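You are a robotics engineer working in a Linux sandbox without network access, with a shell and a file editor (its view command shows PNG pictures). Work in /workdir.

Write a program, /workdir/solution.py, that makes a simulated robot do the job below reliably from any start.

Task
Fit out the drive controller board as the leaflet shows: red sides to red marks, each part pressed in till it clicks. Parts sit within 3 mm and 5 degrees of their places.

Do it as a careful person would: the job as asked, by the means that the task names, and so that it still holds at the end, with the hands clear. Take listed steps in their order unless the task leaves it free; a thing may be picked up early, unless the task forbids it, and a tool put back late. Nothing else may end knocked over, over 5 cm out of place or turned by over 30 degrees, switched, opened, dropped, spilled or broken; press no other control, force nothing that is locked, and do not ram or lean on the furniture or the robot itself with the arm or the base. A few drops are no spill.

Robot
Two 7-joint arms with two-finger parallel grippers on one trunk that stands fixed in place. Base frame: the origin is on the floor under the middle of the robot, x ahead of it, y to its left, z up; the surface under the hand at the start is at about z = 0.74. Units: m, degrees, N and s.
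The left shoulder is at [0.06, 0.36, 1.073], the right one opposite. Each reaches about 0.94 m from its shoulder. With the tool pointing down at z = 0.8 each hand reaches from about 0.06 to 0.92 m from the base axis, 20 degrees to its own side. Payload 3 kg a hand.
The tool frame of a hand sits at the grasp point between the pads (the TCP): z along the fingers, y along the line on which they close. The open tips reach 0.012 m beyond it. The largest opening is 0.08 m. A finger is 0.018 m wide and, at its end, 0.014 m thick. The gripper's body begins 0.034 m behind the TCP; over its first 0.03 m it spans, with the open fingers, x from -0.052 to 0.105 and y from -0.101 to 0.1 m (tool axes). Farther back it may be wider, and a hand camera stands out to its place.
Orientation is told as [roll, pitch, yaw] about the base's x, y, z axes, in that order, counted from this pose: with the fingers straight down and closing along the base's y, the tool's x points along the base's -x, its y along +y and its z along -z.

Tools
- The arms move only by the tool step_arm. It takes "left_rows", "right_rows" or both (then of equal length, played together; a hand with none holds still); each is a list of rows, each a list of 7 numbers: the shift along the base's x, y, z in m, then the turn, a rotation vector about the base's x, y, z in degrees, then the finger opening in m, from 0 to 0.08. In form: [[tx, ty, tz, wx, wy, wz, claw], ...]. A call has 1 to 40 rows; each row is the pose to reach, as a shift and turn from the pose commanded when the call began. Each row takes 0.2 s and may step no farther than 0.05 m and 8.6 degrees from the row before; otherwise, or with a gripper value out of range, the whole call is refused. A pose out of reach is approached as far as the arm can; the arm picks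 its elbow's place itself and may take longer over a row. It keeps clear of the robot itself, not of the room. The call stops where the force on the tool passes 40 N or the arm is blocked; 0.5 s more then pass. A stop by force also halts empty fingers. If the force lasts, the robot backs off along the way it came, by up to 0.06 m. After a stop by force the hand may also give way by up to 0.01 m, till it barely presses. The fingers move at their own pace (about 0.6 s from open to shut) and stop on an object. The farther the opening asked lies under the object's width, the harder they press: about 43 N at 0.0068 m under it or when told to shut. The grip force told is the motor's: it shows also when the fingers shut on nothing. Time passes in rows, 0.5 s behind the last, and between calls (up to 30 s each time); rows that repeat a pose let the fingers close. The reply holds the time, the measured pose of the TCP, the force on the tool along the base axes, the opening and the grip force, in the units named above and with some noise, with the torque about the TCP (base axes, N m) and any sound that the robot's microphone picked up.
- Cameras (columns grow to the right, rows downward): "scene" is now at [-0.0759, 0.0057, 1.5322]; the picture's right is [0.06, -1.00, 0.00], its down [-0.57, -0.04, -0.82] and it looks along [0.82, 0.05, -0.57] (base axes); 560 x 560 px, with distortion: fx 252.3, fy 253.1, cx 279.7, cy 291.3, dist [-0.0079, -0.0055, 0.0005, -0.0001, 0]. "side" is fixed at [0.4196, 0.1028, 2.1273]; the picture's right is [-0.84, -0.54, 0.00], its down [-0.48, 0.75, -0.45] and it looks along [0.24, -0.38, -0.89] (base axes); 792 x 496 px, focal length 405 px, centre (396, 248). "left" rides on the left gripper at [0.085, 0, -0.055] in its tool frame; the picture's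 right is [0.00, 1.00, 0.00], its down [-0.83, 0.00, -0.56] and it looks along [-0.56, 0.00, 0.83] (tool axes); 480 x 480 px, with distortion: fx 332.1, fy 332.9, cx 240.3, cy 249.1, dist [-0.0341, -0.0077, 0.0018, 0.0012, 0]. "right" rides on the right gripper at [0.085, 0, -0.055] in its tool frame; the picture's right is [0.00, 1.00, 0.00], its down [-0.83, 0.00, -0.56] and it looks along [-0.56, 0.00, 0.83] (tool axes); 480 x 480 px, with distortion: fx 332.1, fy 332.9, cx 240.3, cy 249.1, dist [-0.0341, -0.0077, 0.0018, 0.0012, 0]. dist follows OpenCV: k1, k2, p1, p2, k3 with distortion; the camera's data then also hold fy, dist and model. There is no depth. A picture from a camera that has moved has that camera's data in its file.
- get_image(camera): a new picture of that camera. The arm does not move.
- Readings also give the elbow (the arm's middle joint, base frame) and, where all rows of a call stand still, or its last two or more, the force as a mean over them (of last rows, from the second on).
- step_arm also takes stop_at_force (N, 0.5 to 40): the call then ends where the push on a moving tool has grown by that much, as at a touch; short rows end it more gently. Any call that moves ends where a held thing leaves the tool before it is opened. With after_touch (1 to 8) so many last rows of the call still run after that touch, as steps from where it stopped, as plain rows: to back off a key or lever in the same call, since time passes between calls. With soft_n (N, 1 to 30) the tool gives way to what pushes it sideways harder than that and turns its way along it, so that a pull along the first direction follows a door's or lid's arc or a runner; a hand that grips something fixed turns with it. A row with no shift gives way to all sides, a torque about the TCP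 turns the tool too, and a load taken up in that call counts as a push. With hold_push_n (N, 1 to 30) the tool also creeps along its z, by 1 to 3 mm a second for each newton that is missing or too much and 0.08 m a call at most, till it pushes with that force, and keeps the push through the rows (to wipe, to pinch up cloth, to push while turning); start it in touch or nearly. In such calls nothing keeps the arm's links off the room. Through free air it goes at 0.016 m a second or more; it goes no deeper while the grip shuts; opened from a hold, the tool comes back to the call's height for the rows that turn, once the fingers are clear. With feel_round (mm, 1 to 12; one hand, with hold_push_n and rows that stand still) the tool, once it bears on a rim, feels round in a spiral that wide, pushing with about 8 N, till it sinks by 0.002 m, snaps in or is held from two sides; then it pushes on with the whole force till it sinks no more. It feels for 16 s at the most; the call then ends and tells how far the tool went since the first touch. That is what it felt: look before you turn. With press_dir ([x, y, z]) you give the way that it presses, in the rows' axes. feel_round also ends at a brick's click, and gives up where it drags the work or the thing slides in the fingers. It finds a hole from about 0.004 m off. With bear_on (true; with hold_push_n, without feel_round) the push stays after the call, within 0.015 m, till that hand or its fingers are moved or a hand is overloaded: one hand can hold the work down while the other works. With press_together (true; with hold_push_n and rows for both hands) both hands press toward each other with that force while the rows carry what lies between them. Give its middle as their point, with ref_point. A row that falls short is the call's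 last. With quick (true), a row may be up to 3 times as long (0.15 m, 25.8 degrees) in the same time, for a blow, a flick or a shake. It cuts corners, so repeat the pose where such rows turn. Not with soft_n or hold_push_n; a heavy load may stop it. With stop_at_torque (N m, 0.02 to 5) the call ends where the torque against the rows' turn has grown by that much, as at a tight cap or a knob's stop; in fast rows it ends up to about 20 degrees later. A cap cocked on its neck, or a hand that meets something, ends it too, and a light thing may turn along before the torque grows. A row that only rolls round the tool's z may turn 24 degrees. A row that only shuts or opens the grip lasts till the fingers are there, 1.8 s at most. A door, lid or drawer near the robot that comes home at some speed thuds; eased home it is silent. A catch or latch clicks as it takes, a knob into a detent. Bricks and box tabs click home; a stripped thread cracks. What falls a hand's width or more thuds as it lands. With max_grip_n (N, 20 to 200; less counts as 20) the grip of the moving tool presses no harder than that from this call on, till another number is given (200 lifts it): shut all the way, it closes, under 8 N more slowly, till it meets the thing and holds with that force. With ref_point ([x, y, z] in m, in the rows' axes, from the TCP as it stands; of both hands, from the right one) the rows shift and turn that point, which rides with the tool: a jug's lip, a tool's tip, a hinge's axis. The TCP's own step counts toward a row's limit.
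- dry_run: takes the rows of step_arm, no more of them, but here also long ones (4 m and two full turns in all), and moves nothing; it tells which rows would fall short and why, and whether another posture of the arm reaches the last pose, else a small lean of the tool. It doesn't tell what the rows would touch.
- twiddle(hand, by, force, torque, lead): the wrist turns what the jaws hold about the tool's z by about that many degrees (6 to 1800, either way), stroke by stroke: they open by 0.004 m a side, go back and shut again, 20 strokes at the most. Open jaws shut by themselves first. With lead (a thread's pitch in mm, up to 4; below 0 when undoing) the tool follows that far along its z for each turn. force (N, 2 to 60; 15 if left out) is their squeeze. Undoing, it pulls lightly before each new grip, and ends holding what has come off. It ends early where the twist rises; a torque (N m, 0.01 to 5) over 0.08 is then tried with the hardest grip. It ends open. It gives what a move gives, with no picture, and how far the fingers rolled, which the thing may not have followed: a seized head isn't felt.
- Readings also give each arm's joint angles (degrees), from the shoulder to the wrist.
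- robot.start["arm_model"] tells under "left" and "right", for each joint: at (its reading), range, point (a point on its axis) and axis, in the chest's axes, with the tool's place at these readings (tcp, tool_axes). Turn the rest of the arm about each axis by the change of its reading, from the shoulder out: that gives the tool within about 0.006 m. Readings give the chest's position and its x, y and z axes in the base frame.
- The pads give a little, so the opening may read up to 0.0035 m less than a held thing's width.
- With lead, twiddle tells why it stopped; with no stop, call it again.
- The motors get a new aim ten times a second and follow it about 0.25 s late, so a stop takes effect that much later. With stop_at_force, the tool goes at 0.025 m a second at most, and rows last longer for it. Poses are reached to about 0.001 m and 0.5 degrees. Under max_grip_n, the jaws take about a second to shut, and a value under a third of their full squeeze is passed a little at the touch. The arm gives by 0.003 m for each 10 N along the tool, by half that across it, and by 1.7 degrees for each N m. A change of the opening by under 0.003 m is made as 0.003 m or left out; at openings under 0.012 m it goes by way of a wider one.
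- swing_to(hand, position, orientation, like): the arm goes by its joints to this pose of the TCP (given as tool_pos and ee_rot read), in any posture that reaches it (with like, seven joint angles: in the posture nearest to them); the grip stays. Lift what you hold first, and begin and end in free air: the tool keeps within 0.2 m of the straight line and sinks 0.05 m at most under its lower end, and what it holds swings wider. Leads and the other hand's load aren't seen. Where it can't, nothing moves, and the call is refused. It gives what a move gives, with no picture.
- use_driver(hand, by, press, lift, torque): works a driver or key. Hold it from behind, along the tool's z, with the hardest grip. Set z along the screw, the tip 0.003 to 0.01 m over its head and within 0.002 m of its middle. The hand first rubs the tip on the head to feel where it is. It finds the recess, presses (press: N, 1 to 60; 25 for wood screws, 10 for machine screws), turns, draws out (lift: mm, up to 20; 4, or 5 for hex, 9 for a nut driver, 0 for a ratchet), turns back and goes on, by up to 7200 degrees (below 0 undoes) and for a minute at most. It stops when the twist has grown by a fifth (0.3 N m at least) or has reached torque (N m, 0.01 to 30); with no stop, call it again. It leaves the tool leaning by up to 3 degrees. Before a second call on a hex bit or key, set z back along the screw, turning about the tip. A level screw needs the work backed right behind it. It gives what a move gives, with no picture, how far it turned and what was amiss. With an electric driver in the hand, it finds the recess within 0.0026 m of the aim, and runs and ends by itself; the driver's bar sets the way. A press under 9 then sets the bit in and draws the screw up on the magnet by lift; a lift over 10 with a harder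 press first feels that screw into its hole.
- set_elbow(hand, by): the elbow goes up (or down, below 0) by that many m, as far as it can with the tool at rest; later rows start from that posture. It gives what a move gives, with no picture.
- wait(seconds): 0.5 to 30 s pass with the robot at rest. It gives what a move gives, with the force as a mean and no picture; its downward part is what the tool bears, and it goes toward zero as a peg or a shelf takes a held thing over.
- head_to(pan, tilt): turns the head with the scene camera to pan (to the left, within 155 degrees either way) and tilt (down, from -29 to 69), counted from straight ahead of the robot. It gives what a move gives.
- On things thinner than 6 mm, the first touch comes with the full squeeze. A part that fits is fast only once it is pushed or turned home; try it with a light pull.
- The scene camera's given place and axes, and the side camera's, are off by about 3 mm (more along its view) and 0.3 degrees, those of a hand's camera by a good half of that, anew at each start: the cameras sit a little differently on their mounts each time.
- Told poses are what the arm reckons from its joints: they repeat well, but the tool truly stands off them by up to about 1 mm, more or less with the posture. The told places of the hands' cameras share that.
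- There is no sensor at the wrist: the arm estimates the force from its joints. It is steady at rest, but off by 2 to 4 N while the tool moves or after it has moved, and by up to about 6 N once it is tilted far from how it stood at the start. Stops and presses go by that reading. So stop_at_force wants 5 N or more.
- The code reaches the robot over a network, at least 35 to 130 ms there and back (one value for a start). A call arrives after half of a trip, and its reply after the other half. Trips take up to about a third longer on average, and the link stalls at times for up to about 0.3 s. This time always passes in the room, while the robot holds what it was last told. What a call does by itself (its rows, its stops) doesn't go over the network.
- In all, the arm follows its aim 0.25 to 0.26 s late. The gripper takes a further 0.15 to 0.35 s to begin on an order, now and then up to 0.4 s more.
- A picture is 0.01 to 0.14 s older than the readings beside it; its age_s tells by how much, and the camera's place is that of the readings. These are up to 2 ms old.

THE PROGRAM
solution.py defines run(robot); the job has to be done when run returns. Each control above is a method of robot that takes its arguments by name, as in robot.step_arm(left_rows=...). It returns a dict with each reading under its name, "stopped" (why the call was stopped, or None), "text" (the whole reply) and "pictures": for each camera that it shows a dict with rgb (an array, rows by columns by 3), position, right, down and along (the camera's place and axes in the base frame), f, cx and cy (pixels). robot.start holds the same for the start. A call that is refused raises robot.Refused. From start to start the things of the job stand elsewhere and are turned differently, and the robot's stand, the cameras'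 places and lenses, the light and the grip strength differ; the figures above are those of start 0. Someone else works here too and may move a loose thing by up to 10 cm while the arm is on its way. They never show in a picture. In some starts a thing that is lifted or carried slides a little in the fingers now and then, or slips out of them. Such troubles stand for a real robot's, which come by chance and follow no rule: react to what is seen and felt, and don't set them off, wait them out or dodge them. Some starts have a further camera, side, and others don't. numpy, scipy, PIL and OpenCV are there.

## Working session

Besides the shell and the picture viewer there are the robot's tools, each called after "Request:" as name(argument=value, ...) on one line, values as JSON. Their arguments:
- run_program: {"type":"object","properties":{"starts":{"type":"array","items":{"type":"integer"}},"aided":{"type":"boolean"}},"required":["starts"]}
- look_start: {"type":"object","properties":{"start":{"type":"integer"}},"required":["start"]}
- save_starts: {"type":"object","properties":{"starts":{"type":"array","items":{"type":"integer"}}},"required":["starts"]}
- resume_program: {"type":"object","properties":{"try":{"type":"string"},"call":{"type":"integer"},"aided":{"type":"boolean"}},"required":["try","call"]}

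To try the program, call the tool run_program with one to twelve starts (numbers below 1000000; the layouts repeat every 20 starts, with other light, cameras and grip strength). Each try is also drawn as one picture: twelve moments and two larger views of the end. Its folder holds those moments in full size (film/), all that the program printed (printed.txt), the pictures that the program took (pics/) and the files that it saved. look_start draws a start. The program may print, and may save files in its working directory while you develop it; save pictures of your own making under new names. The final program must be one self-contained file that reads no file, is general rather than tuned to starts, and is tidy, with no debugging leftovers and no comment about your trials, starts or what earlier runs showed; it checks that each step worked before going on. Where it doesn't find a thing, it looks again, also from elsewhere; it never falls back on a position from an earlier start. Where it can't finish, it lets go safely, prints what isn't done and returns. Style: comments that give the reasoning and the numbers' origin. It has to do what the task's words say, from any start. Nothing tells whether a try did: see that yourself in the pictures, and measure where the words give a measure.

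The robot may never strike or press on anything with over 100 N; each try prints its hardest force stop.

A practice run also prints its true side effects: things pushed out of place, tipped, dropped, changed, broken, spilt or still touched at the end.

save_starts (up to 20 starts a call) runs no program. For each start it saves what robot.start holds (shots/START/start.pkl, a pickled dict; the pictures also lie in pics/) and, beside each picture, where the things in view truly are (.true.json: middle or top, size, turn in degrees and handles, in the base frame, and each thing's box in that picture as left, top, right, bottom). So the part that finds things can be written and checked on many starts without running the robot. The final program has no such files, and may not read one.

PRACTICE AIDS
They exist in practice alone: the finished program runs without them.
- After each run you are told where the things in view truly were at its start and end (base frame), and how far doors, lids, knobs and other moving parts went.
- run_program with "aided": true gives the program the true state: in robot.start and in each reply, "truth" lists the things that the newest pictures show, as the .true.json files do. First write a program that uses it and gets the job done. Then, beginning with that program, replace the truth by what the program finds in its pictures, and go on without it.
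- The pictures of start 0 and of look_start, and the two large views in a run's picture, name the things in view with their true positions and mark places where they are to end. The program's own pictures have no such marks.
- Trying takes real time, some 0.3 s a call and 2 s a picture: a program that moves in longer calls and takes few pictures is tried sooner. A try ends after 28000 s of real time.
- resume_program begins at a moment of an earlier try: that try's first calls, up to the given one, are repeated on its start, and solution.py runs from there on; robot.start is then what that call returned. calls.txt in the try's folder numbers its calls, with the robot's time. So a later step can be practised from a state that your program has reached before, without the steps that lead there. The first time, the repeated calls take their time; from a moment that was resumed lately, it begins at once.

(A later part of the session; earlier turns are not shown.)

```bash
cd /workdir && ls && ls runs dev && cat mk.sh && wc -l src/* && cat src/a_vision.py
```

```text
__pycache__
dev
mk.sh
pics
runs
shots
solution.py
src
start0
truth_all.txt
dev:
base.py
base2.py
board16.pkl
calboard.py
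calparts.py
exp_drop.py
exp_tilt.py
mounts006.pkl
new.py
off.py
parts16.pkl
pushes.py
view.py
vis0.py
which.py

runs:
002_start1
003_start0
004_start16
005_start16
006_start0
006_start12
006_start13
006_start15
006_start5
006_start9
007_start16
008_start1
008_start2
008_start3
008_start4
009_start0
010_start10
010_start11
010_start12
010_start13
010_start14
010_start15
010_start17
010_start5
010_start6
010_start7
010_start8
010_start9
#!/bin/sh
# mk.sh [final | dev/exp.py]
cd /workdir; cat src/[a-y]_*.py > solution.py
[ "$1" = final ] || cat src/z_dev.py $1 >> solution.py
python -m py_compile solution.py
  309 src/a_vision.py
  102 src/b_kit.py
  119 src/c_arm.py
  340 src/d_job.py
   68 src/z_dev.py
  938 total
"""Fits out the drive controller board as its leaflet shows.

Board and parts are modelled as coloured boxes and cylinders. A model is found in a
hand camera's picture by correlation and then fitted to the picture's edges. Each
part is measured again in the fingers, in one picture with its socket, set onto the
socket lightly and only pressed once it is felt to go in.

Lengths are in mm, angles in degrees, forces in N. A pose is a 4 x 4 matrix.
"""
from dataclasses import dataclass

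import cv2
import numpy as np
from numpy.linalg import inv, norm
from scipy.optimize import least_squares
from scipy.spatial.transform import Rotation


# ------------------------------------------------------------------ poses

def frame(turn=(0, 0, 0), shift=(0, 0, 0)):
    pose = np.eye(4)
    pose[:3, :3] = Rotation.from_rotvec(turn, degrees=True).as_matrix()
    pose[:3, 3] = shift
    return pose


def shifted(x=0., y=0., z=0.):
    return frame(shift=(x, y, z))


def turn_of(pose):
    return Rotation.from_matrix(pose[:3, :3]).as_rotvec(degrees=True)


def yaw_of(pose):
    return np.degrees(np.arctan2(pose[1, 0] - pose[0, 1], pose[0, 0] + pose[1, 1]))


def apply(pose, points):
    return np.asarray(points) @ pose[:3, :3].T + pose[:3, 3]


def turned(pose, turn, about):
    """The pose turned about a point, both given in the base frame."""
    return frame(turn, about) @ frame(shift=-np.asarray(about, float)) @ pose


def wrap(angle, period=360):
    return (angle + period / 2) % period - period / 2


# ------------------------------------------------------------------ models

# Brightness and two colour differences. Brightness counts less, since shadow and glare change it.
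OPPONENT = np.array([[.2, .2, .2], [.707, -.707, 0], [.408, .408, -.816]], np.float32)
# Colours of upward faces as the hand cameras show them; upright faces are darker by SIDE_LIGHT.
COLOURS = {name: np.float32(rgb) @ OPPONENT.T for name, rgb in dict(
    red=(200, 40, 35), black=(35, 35, 35), dark=(60, 60, 60), grey=(125, 125, 125),
    steel=(165, 165, 160), white=(205, 205, 200), gold=(190, 150, 50), mat=(95, 100, 105),
    board=(30, 90, 45), green=(60, 165, 70), orange=(220, 110, 30), yellow=(210, 180, 35),
    blue=(35, 75, 170), navy=(25, 45, 115), purple=(100, 45, 135), teal=(25, 135, 140)).items()}
SIDE_LIGHT = .6


def box(colour, x, y, width, depth, bottom, top, *traits):
    """One solid of a model. Traits: 'round' (a cylinder), 'vague' (its edges aren't used)."""
    return colour, (x - width / 2, y - depth / 2, bottom), (x + width / 2, y + depth / 2, top), traits


class Shape:
    """A model made of solids, with sample points along their edges."""

    def __init__(self, solids):
        self.colour = np.array([COLOURS[solid[0]] for solid in solids])
        self.low, self.high = (np.array([solid[i] for solid in solids], float) for i in (1, 2))
        self.round = np.flatnonzero(['round' in solid[3] for solid in solids])
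        self.sharp = np.flatnonzero(['vague' not in solid[3] for solid in solids])
        self.bounds = np.array([self.low.min(0), self.high.max(0)])
        self.middle = self.bounds.mean(0)
        self.corners = np.array(np.meshgrid(*self.bounds.T)).reshape(3, -1).T
        self.fixed_edges = [edge for i in self.sharp for edge in self._edges_of(i)]

    def _edges_of(self, i):
        """Runs of (points, tangents, solid), a point each mm. A decal has only its top edges."""
        low, size = self.low[i], self.high[i] - self.low[i]
        levels = (1,) if size[2] < .3 else (0, 1)
        if i in self.round:
            angle = np.linspace(0, 2 * np.pi, int(np.pi * size[0]), endpoint=False)
            cos, sin = np.cos(angle), np.sin(angle)
            for z in levels:
                yield low + size * np.c_[.5 + cos / 2, .5 + sin / 2, z + 0 * cos], np.c_[-sin, cos, 0 * cos], i
            return
        for axis in np.flatnonzero(size > 1.5):
            count = max(1, int((size[axis] - 1) / (1 if size[axis] < 100 else 3)))
            first, second = (k for k in range(3) if k != axis)
            for a in (0, 1):
                for b in levels if second == 2 else (0, 1):
                    share = np.empty((count, 3))
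                    share[:, axis] = .5 + ((np.arange(count) + .5) / count - .5) * (1 - 1 / size[axis])
                    share[:, first], share[:, second] = a, b
                    yield low + size * share, np.tile(np.eye(3)[axis], (count, 1)), i

    def edges(self, eye):
        """All edge points with their tangents and solids, the cylinders' flanks as seen from eye."""
        runs = list(self.fixed_edges)
        for i in np.intersect1d(self.round, self.sharp):
            middle, size = (self.low[i] + self.high[i]) / 2, self.high[i] - self.low[i]
            away = eye[:2] - middle[:2]
            z = np.arange(self.low[i, 2] + 1, self.high[i, 2] - .5)
            for sign in (-1, 1) if len(z) and norm(away) > size[0] else ():
                angle = np.arctan2(away[1], away[0]) + sign * np.arccos(size[0] / 2 / norm(away))
                place = middle[:2] + size[0] / 2 * np.array([np.cos(angle), np.sin(angle)])
                runs.append((np.c_[np.tile(place, (len(z), 1)), z], np.tile([0, 0, 1.], (len(z), 1)), i))
        return (np.vstack([run[0] for run in runs]), np.vstack([run[1] for run in runs]),
                np.concatenate([np.full(len(run[0]), run[2]) for run in runs]))

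    def cast(self, pose, eye, rays):
        """For rays from eye (base frame): distance to the first hit (or inf), its solid and colour."""
        eye, rays = apply(inv(pose), eye), (rays @ pose[:3, :3]).astype(np.float32)
        rays[np.abs(rays) < 1e-9] = 1e-9
        ends = [(side - eye).astype(np.float32).T[:, :, None] / rays.T[:, None] for side in (self.low, self.high)]
        enter, leave = np.minimum(*ends), np.maximum(*ends)
        for i in self.round:
            offset = eye[:2] - (self.low[i, :2] + self.high[i, :2]) / 2
            a, b = (rays[:, :2] ** 2).sum(1), rays[:, :2] @ offset
            root = b * b - a * (offset @ offset - (self.high[i, 0] - self.low[i, 0]) ** 2 / 4)
            enter[:2, i] = np.where(root > 0, (-b - np.sqrt(np.abs(root))) / a, np.inf)
            leave[:2, i] = (-b + np.sqrt(np.abs(root))) / a
        distance = enter.max(0)
        distance[(distance > leave.min(0)) | (distance < 0)] = np.inf
        solid, each = distance.argmin(0), np.arange(len(rays))
        light = SIDE_LIGHT + (1 - SIDE_LIGHT) * np.abs(pose[2, enter[:, solid, each].argmax(0)])
        return distance[solid, each], solid, self.colour[solid] * light[:, None].astype(np.float32)


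def fingers(gap):
    """Both fingers in the tool frame: tips of 18 x 14 mm and their shanks, with a margin."""
    return Shape([box('black', 0, side * (gap / 2 + out), width, thick, back, tip, 'vague')
                  for side in (-1, 1)
                  for out, width, thick, back, tip in ((7.4, 20, 15.6, -11, 12.8), (13, 24, 18, -60, -5))])


# ------------------------------------------------------------------ pictures

class View:
    """A hand camera's picture, with the poses of the camera and the tool that go with it."""

    def __init__(self, picture, tool, mount, gap):
        self.image = picture['rgb'].astype(np.float32) @ OPPONENT.T
        self.focal = np.array([picture['f'], picture.get('fy', picture['f'])])
        self.centre = np.array([picture['cx'], picture['cy']])
        self.distortion = picture.get('dist', (0,) * 5)
        self.tool, self.camera, self.fingers = tool, tool @ mount, fingers(gap)
        self.eye = self.camera[:3, 3]

    def project(self, points):
        local = apply(inv(self.camera), points)
        x, y = (local[..., i] / np.maximum(local[..., 2], 1) for i in (0, 1))
        k1, k2, p1, p2, k3 = self.distortion
        r2 = np.minimum(x * x + y * y, 2)  # the lens model folds back far outside the picture
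        radial = 1 + r2 * (k1 + r2 * (k2 + r2 * k3))
        return self.centre + self.focal * np.stack([x * radial + 2 * p1 * x * y + p2 * (r2 + 2 * x * x),
                                                    y * radial + 2 * p2 * x * y + p1 * (r2 + 2 * y * y)], -1)

    def inside(self, pixels, margin=6):
        return ((pixels > margin) & (pixels < np.array(self.image.shape[1::-1]) - 1 - margin)).all(-1)

    def rays(self, points):
        rays = points.reshape(-1, 3) - self.eye
        return rays / norm(rays, axis=1)[:, None]

    def shows(self, points):
        """Which points lie in the picture and not behind a finger."""
        free = np.isinf(self.fingers.cast(self.tool, self.eye, self.rays(points))[0])
        return self.inside(self.project(points)) & free.reshape(points.shape[:-1])

    def sample(self, pixels):
        return cv2.remap(self.image, pixels.astype(np.float32), None, cv2.INTER_CUBIC,
                         borderMode=cv2.BORDER_REPLICATE)


def plane_grid(low, high, z, cell):
    x, y = np.meshgrid(*(np.arange(a, b, cell) for a, b in zip(low, high)), indexing='ij')
    return np.stack([x, y, np.full_like(x, z)], -1)


def paint(view, shape, pose, points, ground, others=()):
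    """The colours that the camera should see toward these points, and where they are the shape's."""
    rays = view.rays(points)
    distance, _, colour = shape.cast(pose, view.eye, rays)
    own = np.isfinite(distance)
    colour[~own] = COLOURS[ground]
    for other, other_pose in others:
        nearer, _, other_colour = other.cast(other_pose, view.eye, rays)
        front = nearer < distance
        colour[front], distance[front], own[front] = other_colour[front], nearer[front], False
    return colour.reshape(points.shape), own.reshape(points.shape[:-1])


def match(view, shape, poses, radius, cell, ground='mat', pad=None):
    """Slides each of these poses up to radius over the level and returns (correlation, pose) of the best.

    Picture and model are both projected onto the level plane through the shape's middle. The
    model's picture takes in a rim of background, which holds the pad that it may stand in.
    """
    rim = 3
    z = apply(poses[0], shape.middle)[2]
    corners = np.vstack([apply(pose, shape.corners) for pose in poses]) - view.eye
    outline = view.eye[:2] + corners[:, :2] * ((z - view.eye[2]) / np.minimum(corners[:, 2:], -10))
    steps = int(np.ceil(radius / cell))
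    border = (steps + rim + 1) * cell
    whole = plane_grid(outline.min(0) - border, outline.max(0) + border, z, cell)
    inner = whole[steps:whole.shape[0] - steps, steps:whole.shape[1] - steps]
    seen = cv2.GaussianBlur(view.sample(view.project(whole)), (0, 0), .6)
    best = 0., poses[0]
    for pose in poses:
        colour, own = paint(view, shape, pose, inner, ground, [(pad, pose)] if pad else ())
        mask = cv2.dilate(own.astype(np.float32), np.ones((2 * rim + 1,) * 2, np.uint8))
        model = cv2.GaussianBlur(colour, (0, 0), .9)
        model = (model - (model * mask[..., None]).sum((0, 1)) / mask.sum()) * mask[..., None]
        sums = cv2.filter2D(np.dstack([seen, (seen ** 2).sum(2)]), -1, mask, anchor=(0, 0))
        sums = sums[:2 * steps + 1, :2 * steps + 1]
        spread = sums[..., 3] - (sums[..., :3] ** 2).sum(2) / mask.sum()
        # A likeness with under half of the model's contrast is grain or shading, so it is marked down.
        energy = (model ** 2).sum()
        score = cv2.matchTemplate(seen, model, cv2.TM_CCORR) / np.sqrt(energy * np.maximum(spread, energy / 4))
        peak = np.unravel_index(score.argmax(), score.shape)
        if score[peak] > best[0]:
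            best = float(score[peak]), shifted(*(np.array(peak) - steps) * cell) @ pose
    return best


def visible_edges(view, shape, pose, others, ground):
    """The edge points that the camera can see: (points, tangents, across, expected colour step)."""
    points, tangents, solids = shape.edges(apply(inv(pose), view.eye))
    world = apply(pose, points)
    across = np.cross(view.rays(world), tangents @ pose[:3, :3].T)
    keep = view.inside(view.project(world)) & (norm(across, axis=1) > .25)
    points, tangents, solids, world = points[keep], tangents[keep], solids[keep], world[keep]
    across = across[keep] / norm(across[keep], axis=1)[:, None]
    # A ray a quarter mm to either side of each point tells what meets at that edge.
    rays = view.rays(np.stack([world + across / 4, world - across / 4]))
    distance, hit, colour = shape.cast(pose, view.eye, rays)
    own = np.isfinite(distance) & (hit == np.tile(solids, 2))
    colour[np.isinf(distance)] = COLOURS[ground]
    for other, other_pose in [*others, (view.fingers, view.tool)]:
        nearer, _, other_colour = other.cast(other_pose, view.eye, rays)
        front = nearer < distance
        colour[front], distance[front], own[front] = other_colour[front], nearer[front], False
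    step = np.subtract(*colour.reshape(2, -1, 3))
    keep = (np.abs(distance.reshape(2, -1).min(0) - norm(world - view.eye, axis=1)) < 1.2) & \
        own.reshape(2, -1).any(0) & ~front.reshape(2, -1).any(0) & (norm(step, axis=1) > 8)
    return points[keep], tangents[keep], (across @ pose[:3, :3])[keep], step[keep]


def edge_offsets(view, pixels, normals, step, reach):
    """How far along its normal each edge really lies (pixels), and how clear it is (0 to 1)."""
    places = np.arange(-reach - 1.5, reach + 1.6, .5)
    line = pixels[:, None] + places[:, None] * normals[:, None]
    along = normals[:, None, ::-1] * (1, -1)
    contrast = norm(step, axis=1)[:, None]
    profile = (sum(view.sample(line + k * along) for k in (-1, 0, 1)) * (step / contrast)[:, None]).sum(2) / 3
    slope = (profile[:, 3:-1] - profile[:, 1:-3]) / 2 + (profile[:, 4:] - profile[:, :-4]) / 4
    before, here, after, places = slope[:, :-2], slope[:, 1:-1], slope[:, 2:], places[3:-3]
    # Among slopes of the expected colour the nearer one wins; more than the expected contrast earns nothing.
    merit = np.where((here >= before) & (here > after),
                     np.minimum(here, .6 * contrast) * np.exp(-.75 * (places / reach) ** 2), 0)
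    pick = np.arange(len(merit)), merit.argmax(1)
    before, here, after = before[pick], here[pick], after[pick]
    clear = np.where(merit[pick] > 0, np.clip((here - 2) / 12, 0, 1), 0)
    offset = places[pick[1]] + (before - after) / 4 / np.minimum(before - 2 * here + after, -1e-6)
    return np.where(clear > 0, offset, 0), clear


def fit(shape, views, prior, sigma, start=None, reach=4, others=(), ground='mat', in_hand=False):
    """Fits a pose to the edges in these views; returns it with the share of edges that bear it out.

    sigma tells how well the prior is known: three turns, three shifts, in the shape's axes. With
    in_hand, poses are in the tool's frame. An edge is found to about half a pixel, but some thirty
    points along it err alike, so each counts as if it were good to three pixels.
    """
    pose, support = (prior if start is None else start), 0.
    stiffness = np.diag((3 / np.array(sigma, float)) ** 2)
    for k, span in enumerate(np.maximum(2, reach * np.array([1, .8, .6, .5, .4, 0, 0]))):
        worlds = [view.tool @ pose if in_hand else pose for view in views]
        if k % 3 == 0 and k < 6:
            edges = [visible_edges(view, shape, world, others, ground) for view, world in zip(views, worlds)]
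        strayed = inv(prior) @ pose
        normal, right = stiffness.copy(), -stiffness @ np.r_[turn_of(strayed), strayed[:3, 3]]
        found = [[]]
        for view, world, (points, tangents, across, step) in zip(views, worlds, edges):
            if not len(points):
                continue
            pixels = view.project(apply(world, points))
            slopes = np.stack([view.project(apply(world, points + axis / 100)) - pixels for axis in np.eye(3)], 2) * 100
            normals = np.einsum('nij,nj->ni', slopes, tangents)[:, ::-1] * (1, -1)
            normals *= (np.sign(np.einsum('nij,nj,ni->n', slopes, across, normals)) / norm(normals, axis=1))[:, None]
            offset, clear = edge_offsets(view, pixels, normals, step, span)
            weight = clear / (1 + (offset / (.45 * span)) ** 2) ** 2
            pull = np.einsum('nij,ni->nj', slopes, normals)
            jacobian = np.c_[np.radians(np.cross(points, pull)), pull]
            normal += jacobian.T @ (jacobian * weight[:, None])
            right += jacobian.T @ (weight * offset)
            found.append((clear > .1) & (np.abs(offset) < 1))
        change = np.linalg.solve(normal, right)
        pose = pose @ frame(change[:3], change[3:])
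        support = np.concatenate(found).sum() / max(20, sum(map(len, found)))
    return pose, support
```

```bash
cd /workdir && cat src/b_kit.py src/c_arm.py
```

```text
# ------------------------------------------------------------------ the kit
# Sizes were measured in close pictures. A part's origin is the middle of its foot, the board's the
# middle of its top; x runs to the right and y away from someone who reads the board's print.

PITCH = 2.54       # of header pins
HEADER_TOP = 8.2
MAT = -17.         # the mat's level under the board's top


@dataclass(eq=False)
class Kind:
    name: str
    shape: Shape
    socket: list          # solids of its socket, about the socket's middle
    rim: float            # height of the socket's mouth over the board
    depth: float          # how far the foot goes into it
    lead: float           # how far it goes in before the contacts hold it up
    width: float          # between the faces that are gripped, along x
    tips: float           # height of the fingertips over the foot when gripped
    press_at: tuple       # (x, z) of the spot on top that takes a push
    grip_x: float = 0.    # middle between the gripped faces
    room: float = 99.     # how far it goes in before the fingertips meet the socket
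    pad: Shape = None     # the foam that it is stored in
    raised: float = 0.    # height of its foot over the mat in that foam
    period: float = 360.  # turn after which it is the same again


def module(name, colour, length, depth, pins, rows, fittings, press_at, **grip):
    """A small circuit board on two rows of pins. The red row is the near one."""
    solids = [box(colour, 0, 0, length, depth, 8.4, 10.1), box('red', 0, 1.25 - depth / 2, length, 2.5, 10.1, 10.12)]
    socket = []
    for y, row_colour in ((-rows / 2, 'red'), (rows / 2, 'black')):
        solids.append(box(row_colour, 0, y, pins * PITCH, PITCH, 6, 8.4))
        socket.append(box(row_colour, 0, y, pins * PITCH + 1.9, 4.15, 0, HEADER_TOP))
    solids += [box('gold', (i - (pins - 1) / 2) * PITCH, -rows / 2, .7, .7, 0, 6) for i in range(pins)]
    # The thin edge has to lie well inside the pads, or they squeeze it out.
    grip = {'width': length, 'tips': 4., **grip}
    return Kind(name, Shape(solids + fittings), socket, HEADER_TOP, 6., 1.2, press_at=press_at, **grip)


def foam(height):
    return Shape([box('black', 0, 0, 29, 24, -2, height)])


def terminal(colour, ways):
    width = ways * 5.08 + .8
    solids = [box(colour, 0, 1.6, width, 12.4, 7.5, 19.7), box('red', 0, -2.95, width - .6, 3.55, 15.1, 19.8),
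              box(colour, 0, 0, width - 1, 7, 0, 7.5)]
    solids += [box('steel', (i - (ways - 1) / 2) * 5.08, 2.2, 3.55, 3.55, 19.7, 19.9, 'round') for i in range(ways)]
    socket = [box(colour, 0, 0, width + 3.9, 10.8, 0, 8.5), box('red', 0, -6.3, width + 3.9, 1.85, 0, 7.8),
              box('black', 0, 0, width + 1.3, 8, 8.5, 8.52, 'vague')]
    return Kind(f'{colour} terminal block', Shape(solids), socket, 8.5, 7.5, 6., width, 11., (0, 19.7),
                pad=foam(7.), raised=1.)


def fuse(colour):
    solids = [box(colour, 0, 0, 5.4, 19.1, 18.3, 19.5), box(colour, 0, 0, 4.2, 18.5, 7.3, 18.3),
              box('grey', 0, 0, .7, 14, 0, 7.3, 'vague')]
    socket = [box('dark', 0, 0, 7, 21.9, 1.25, 8.7), box(colour, 0, 0, 10.2, 25.25, 0, 1.25),
              box('black', 0, 0, 3.3, 16.8, 8.7, 8.72)]
    return Kind(f'{colour} fuse', Shape(solids), socket, 8.7, 7., 1.4, 5.3, 10., (0, 19.4),
                pad=foam(7.2), raised=2., period=180.)


DRIVER = module('driver', 'purple', 20.35, 15.2, 8, 12.6, [box('navy', 0, 0, 9, 9, 10.1, 18.85)], (0, 18.85),
                width=9., tips=11.)
PROCESSOR = module('processor', 'blue', 44, 17.9, 15, 15.2,
                   [box('dark', -19.25, 0, 8.8, 7.4, 10.1, 13.58, 'vague'), box('steel', -19.25, 0, 8.8, 7.4, 13.58, 13.6),
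                    box('white', 12, 0, 4, 5.9, 10.1, 12.4), box('black', 1.5, 0, 8.5, 8.5, 10.1, 11, 'round', 'vague')], (-2, 11),
                   width=45.6, grip_x=-.8)
RADIO = module('radio', 'black', 33.9, 21.8, 8, 19.2,
               [box('dark', -4.1, 0, 17.9, 14.8, 10.1, 13.08, 'vague'), box('steel', -4.1, 0, 17.9, 14.8, 13.08, 13.1),
                *[box('gold', 9.3 + 1.5 * i, 0, .8, 15, 10.1, 10.12, 'vague') for i in range(4)]], (0, 13.1))
DISPLAY = module('display', 'teal', 40.1, 25.8, 6, 23.25, [box('black', 0, 0, 33.9, 18.9, 10.1, 12.9)], (0, 12.9))
GYRO = module('gyro', 'white', 22.05, 17.9, 8, 15.2,
              [box('black', 0, 0, 5, 5, 10.1, 11.1), box('orange', 7, .9, 3.3, 5.9, 10.1, 12.5)], (0, 12.5), room=3.5)
GREEN_TERMINAL, ORANGE_TERMINAL = terminal('green', 4), terminal('orange', 3)
RELAY = Kind('relay', Shape([box('grey', 0, 0, 22.45, 15.1, 9.4, 34), box('red', -8.5, 0, 4.1, 12.9, 34, 34.02),
                             box('grey', -7, 0, .9, 11, 0, 9.4, 'vague'), box('grey', 7, 0, .9, 6.5, 0, 9.4, 'vague')]),
             [box('red', -7.05, 0, 14.1, 20.15, 0, 10.85), box('dark', 7.05, 0, 14.1, 20.15, 0, 10.85),
              box('black', -7, 0, 2.6, 13.2, 10.85, 10.87), box('black', 7, 0, 2.6, 8.8, 10.85, 10.87)],
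             10.85, 8.6, 2., 22.5, 18., (0, 34), pad=foam(9.3), raised=2.)
KNOB = Kind('knob', Shape([box('black', 0, 0, 19, 19, 0, 16, 'round'), box('steel', 0, 0, 15, 15, 16, 16.25, 'round')]),
            [box('grey', 0, 0, 12.6, 12.6, 0, 5.48, 'vague'), box('steel', 0, 0, 12.6, 12.6, 5.48, 5.5),
             box('grey', 0, 0, 5.5, 5.5, 5.5, 20.5, 'round', 'vague')],
            20.5, 11.8, 10., 19., 4., (0, 16.25), period=1.)

# The leaflet's steps in their order: (kind, label, x, y on the board).
STEPS = [(ORANGE_TERMINAL, 'PACK', 84, 60.1),
         *[(GREEN_TERMINAL, f'MOTOR {i + 1}', 40 * i - 90, 60.1) for i in range(4)],
         *[(DRIVER, f'DRIVE {i + 1}', 40 * i - 90, 22) for i in range(4)],
         (fuse('red'), '10 A', 62, 24), (fuse('blue'), '15 A', 84, 24), (fuse('yellow'), '20 A', 106, 24),
         (RADIO, 'RADIO', -14, -16), (PROCESSOR, 'PROCESSOR', -78, -16),
         (DISPLAY, 'DISPLAY', -72, -53), (GYRO, 'GYRO', -10, -53),
         (RELAY, 'RELAY 1', 44, -16), (RELAY, 'RELAY 2', 90, -16),
         (KNOB, 'SPEED', 50, -53)]

BOARD = Shape([box('board', 0, 0, 235.6, 151.6, -1.6, 0)] +
              [(colour, np.add(low, (x, y, 0)), np.add(high, (x, y, 0)), traits)
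               for kind, _, x, y in STEPS for colour, low, high, traits in kind.socket])


# ------------------------------------------------------------------ the arms

TOOL_DOWN = np.diag([-1., 1, -1, 1])
TIP = 12.        # the fingertips lie this far beyond the TCP
WRIST = 207.     # and the wrist this far behind it (arm model)
REACH = 788.     # of the wrist from the shoulder, on the level; the arm is straight at about 806
SLANT = .17


def hand_pose(position, yaw=0.):
    return frame((0, 0, yaw), position) @ TOOL_DOWN


def raised(pose, by):
    return shifted(z=by) @ pose


def at_height(pose, z):
    return raised(pose, z - pose[2, 3])


class Arm:
    """One arm with its gripper and camera. It keeps track of the commanded pose, as rows count from it."""

    def __init__(self, robot, side):
        self.robot, self.side, self.reply = robot, side, robot.start
        self.aim, self.opening = self.tool, min(self.gap, 80)
        self.outward = 1 if side == 'left' else -1
        self.shoulder = np.array([60., 360. * self.outward])
        self.mount = None

    def read(self, name):
        return np.array(self.reply[f'{self.side}_{name}'], float)

    @property
    def tool(self):
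        turn = Rotation.from_euler('xyz', self.read('ee_rot'), degrees=True).as_rotvec(degrees=True)
        return frame(turn, self.read('tool_pos') * 1000) @ TOOL_DOWN

    @property
    def gap(self):
        return float(self.read('finger_gap')) * 1000

    @property
    def load(self):
        return float(self.read('contact_force')[2])

    def reaches(self, pose):
        return norm(apply(pose, (0, 0, -WRIST))[:2] - self.shoulder) <= REACH

    def look(self):
        picture = self.robot.get_image(camera=self.side)['pictures'][self.side]
        if self.mount is None:
            told = shifted(*np.array(picture['position']) * 1000)
            axes = np.array([picture['right'], picture['down'], picture['along']]).T
            told[:3, :3] = Rotation.from_matrix(axes).as_matrix()
            self.mount = inv(self.tool) @ told
        return View(picture, self.tool, self.mount, self.gap)

    def move(self, *goals, opening=None, step=40., rest=1, pressing=False, **options):
        """Goes through these poses and tells whether it got there."""
        if opening is not None:
            self.opening = float(np.clip(opening, 0, 80))
        # Turns are counted from the hanging hand, so that the wrist never goes the long way round.
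        ends = [np.r_[turn_of(pose @ TOOL_DOWN), pose[:3, 3]] for pose in (self.aim, *goals)]
        path = []
        for a, b in zip(ends, ends[1:]):
            count = int(np.ceil(max(norm(b[:3] - a[:3]) / 7, norm(b[3:] - a[3:]) / step, 1)))
            path += [frame(row[:3], row[3:]) @ TOOL_DOWN for row in np.linspace(a, b, count + 1)[1:]]
        path += path[-1:] * rest
        for first in range(0, len(path), 24):  # 24 rows of 7 degrees stay under half a turn
            poses = path[first:first + 24]
            rows = [[*(pose[:3, 3] - self.aim[:3, 3]) / 1000, *turn_of(pose @ inv(self.aim)), self.opening / 1000]
                    for pose in poses]
            self.reply = self.robot.step_arm(**{f'{self.side}_rows': np.array(rows).tolist()}, **options)
            self.aim = poses[-1]
            # A stop, or a pose out of reach, leaves the command where the hand is.
            if self.reply['stopped'] or not pressing and norm(self.tool[:3, 3] - self.aim[:3, 3]) > 2.5:
                self.aim = self.tool
                return False
        return True

    def grip(self, opening):
        """Moves only the fingers, and gives them time to get there."""
        self.move(self.aim, opening=opening, rest=3, pressing=True)

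    def land(self, goal, point, within):
        """Comes down to a pose so that a point of the tool frame is within so many mm of its place.

        Every approach ends about 0.3 mm off at random, and friction swallows small corrections.
        So the approach is repeated, less the mean error so far, till one of them ends well.
        """
        spot, bias = apply(goal, point), np.zeros(6)
        for count in range(1, 11):
            aim = shifted(*-bias[3:]) @ turned(goal, -bias[:3], spot)
            if not self.move(raised(aim, 8), aim, step=4):
                break
            error = np.r_[turn_of(self.tool @ inv(goal)), apply(self.tool, point) - spot]
            if norm(error[3:5]) < within * (1 + count / 12) and norm(error[:3]) < .7:
                break
            bias += error / (count + .4)

    def push(self, line, by):
        """Lowers the command along the upright through the pose line; tells whether a click was heard.

        Held back by the work, the arm springs: 2 N for each mm that the command runs ahead. It also
        tries to straighten, which would shove the board, so the command slants toward the shoulder.
        """
        z = self.aim[2, 3] - by
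        ahead = self.tool[2, 3] - z if self.load > 4 else 0
        inward = (self.shoulder - line[:2, 3]) / norm(self.shoulder - line[:2, 3])
        self.move(shifted(*inward * SLANT * max(ahead, 0)) @ at_height(line, z), step=1.5, rest=2, pressing=True)
        return 'snap' in self.reply['text'] or 'click' in self.reply['text']

    def relax(self):
        """Takes the push off without lifting."""
        self.move(self.tool, step=4, pressing=True)
```

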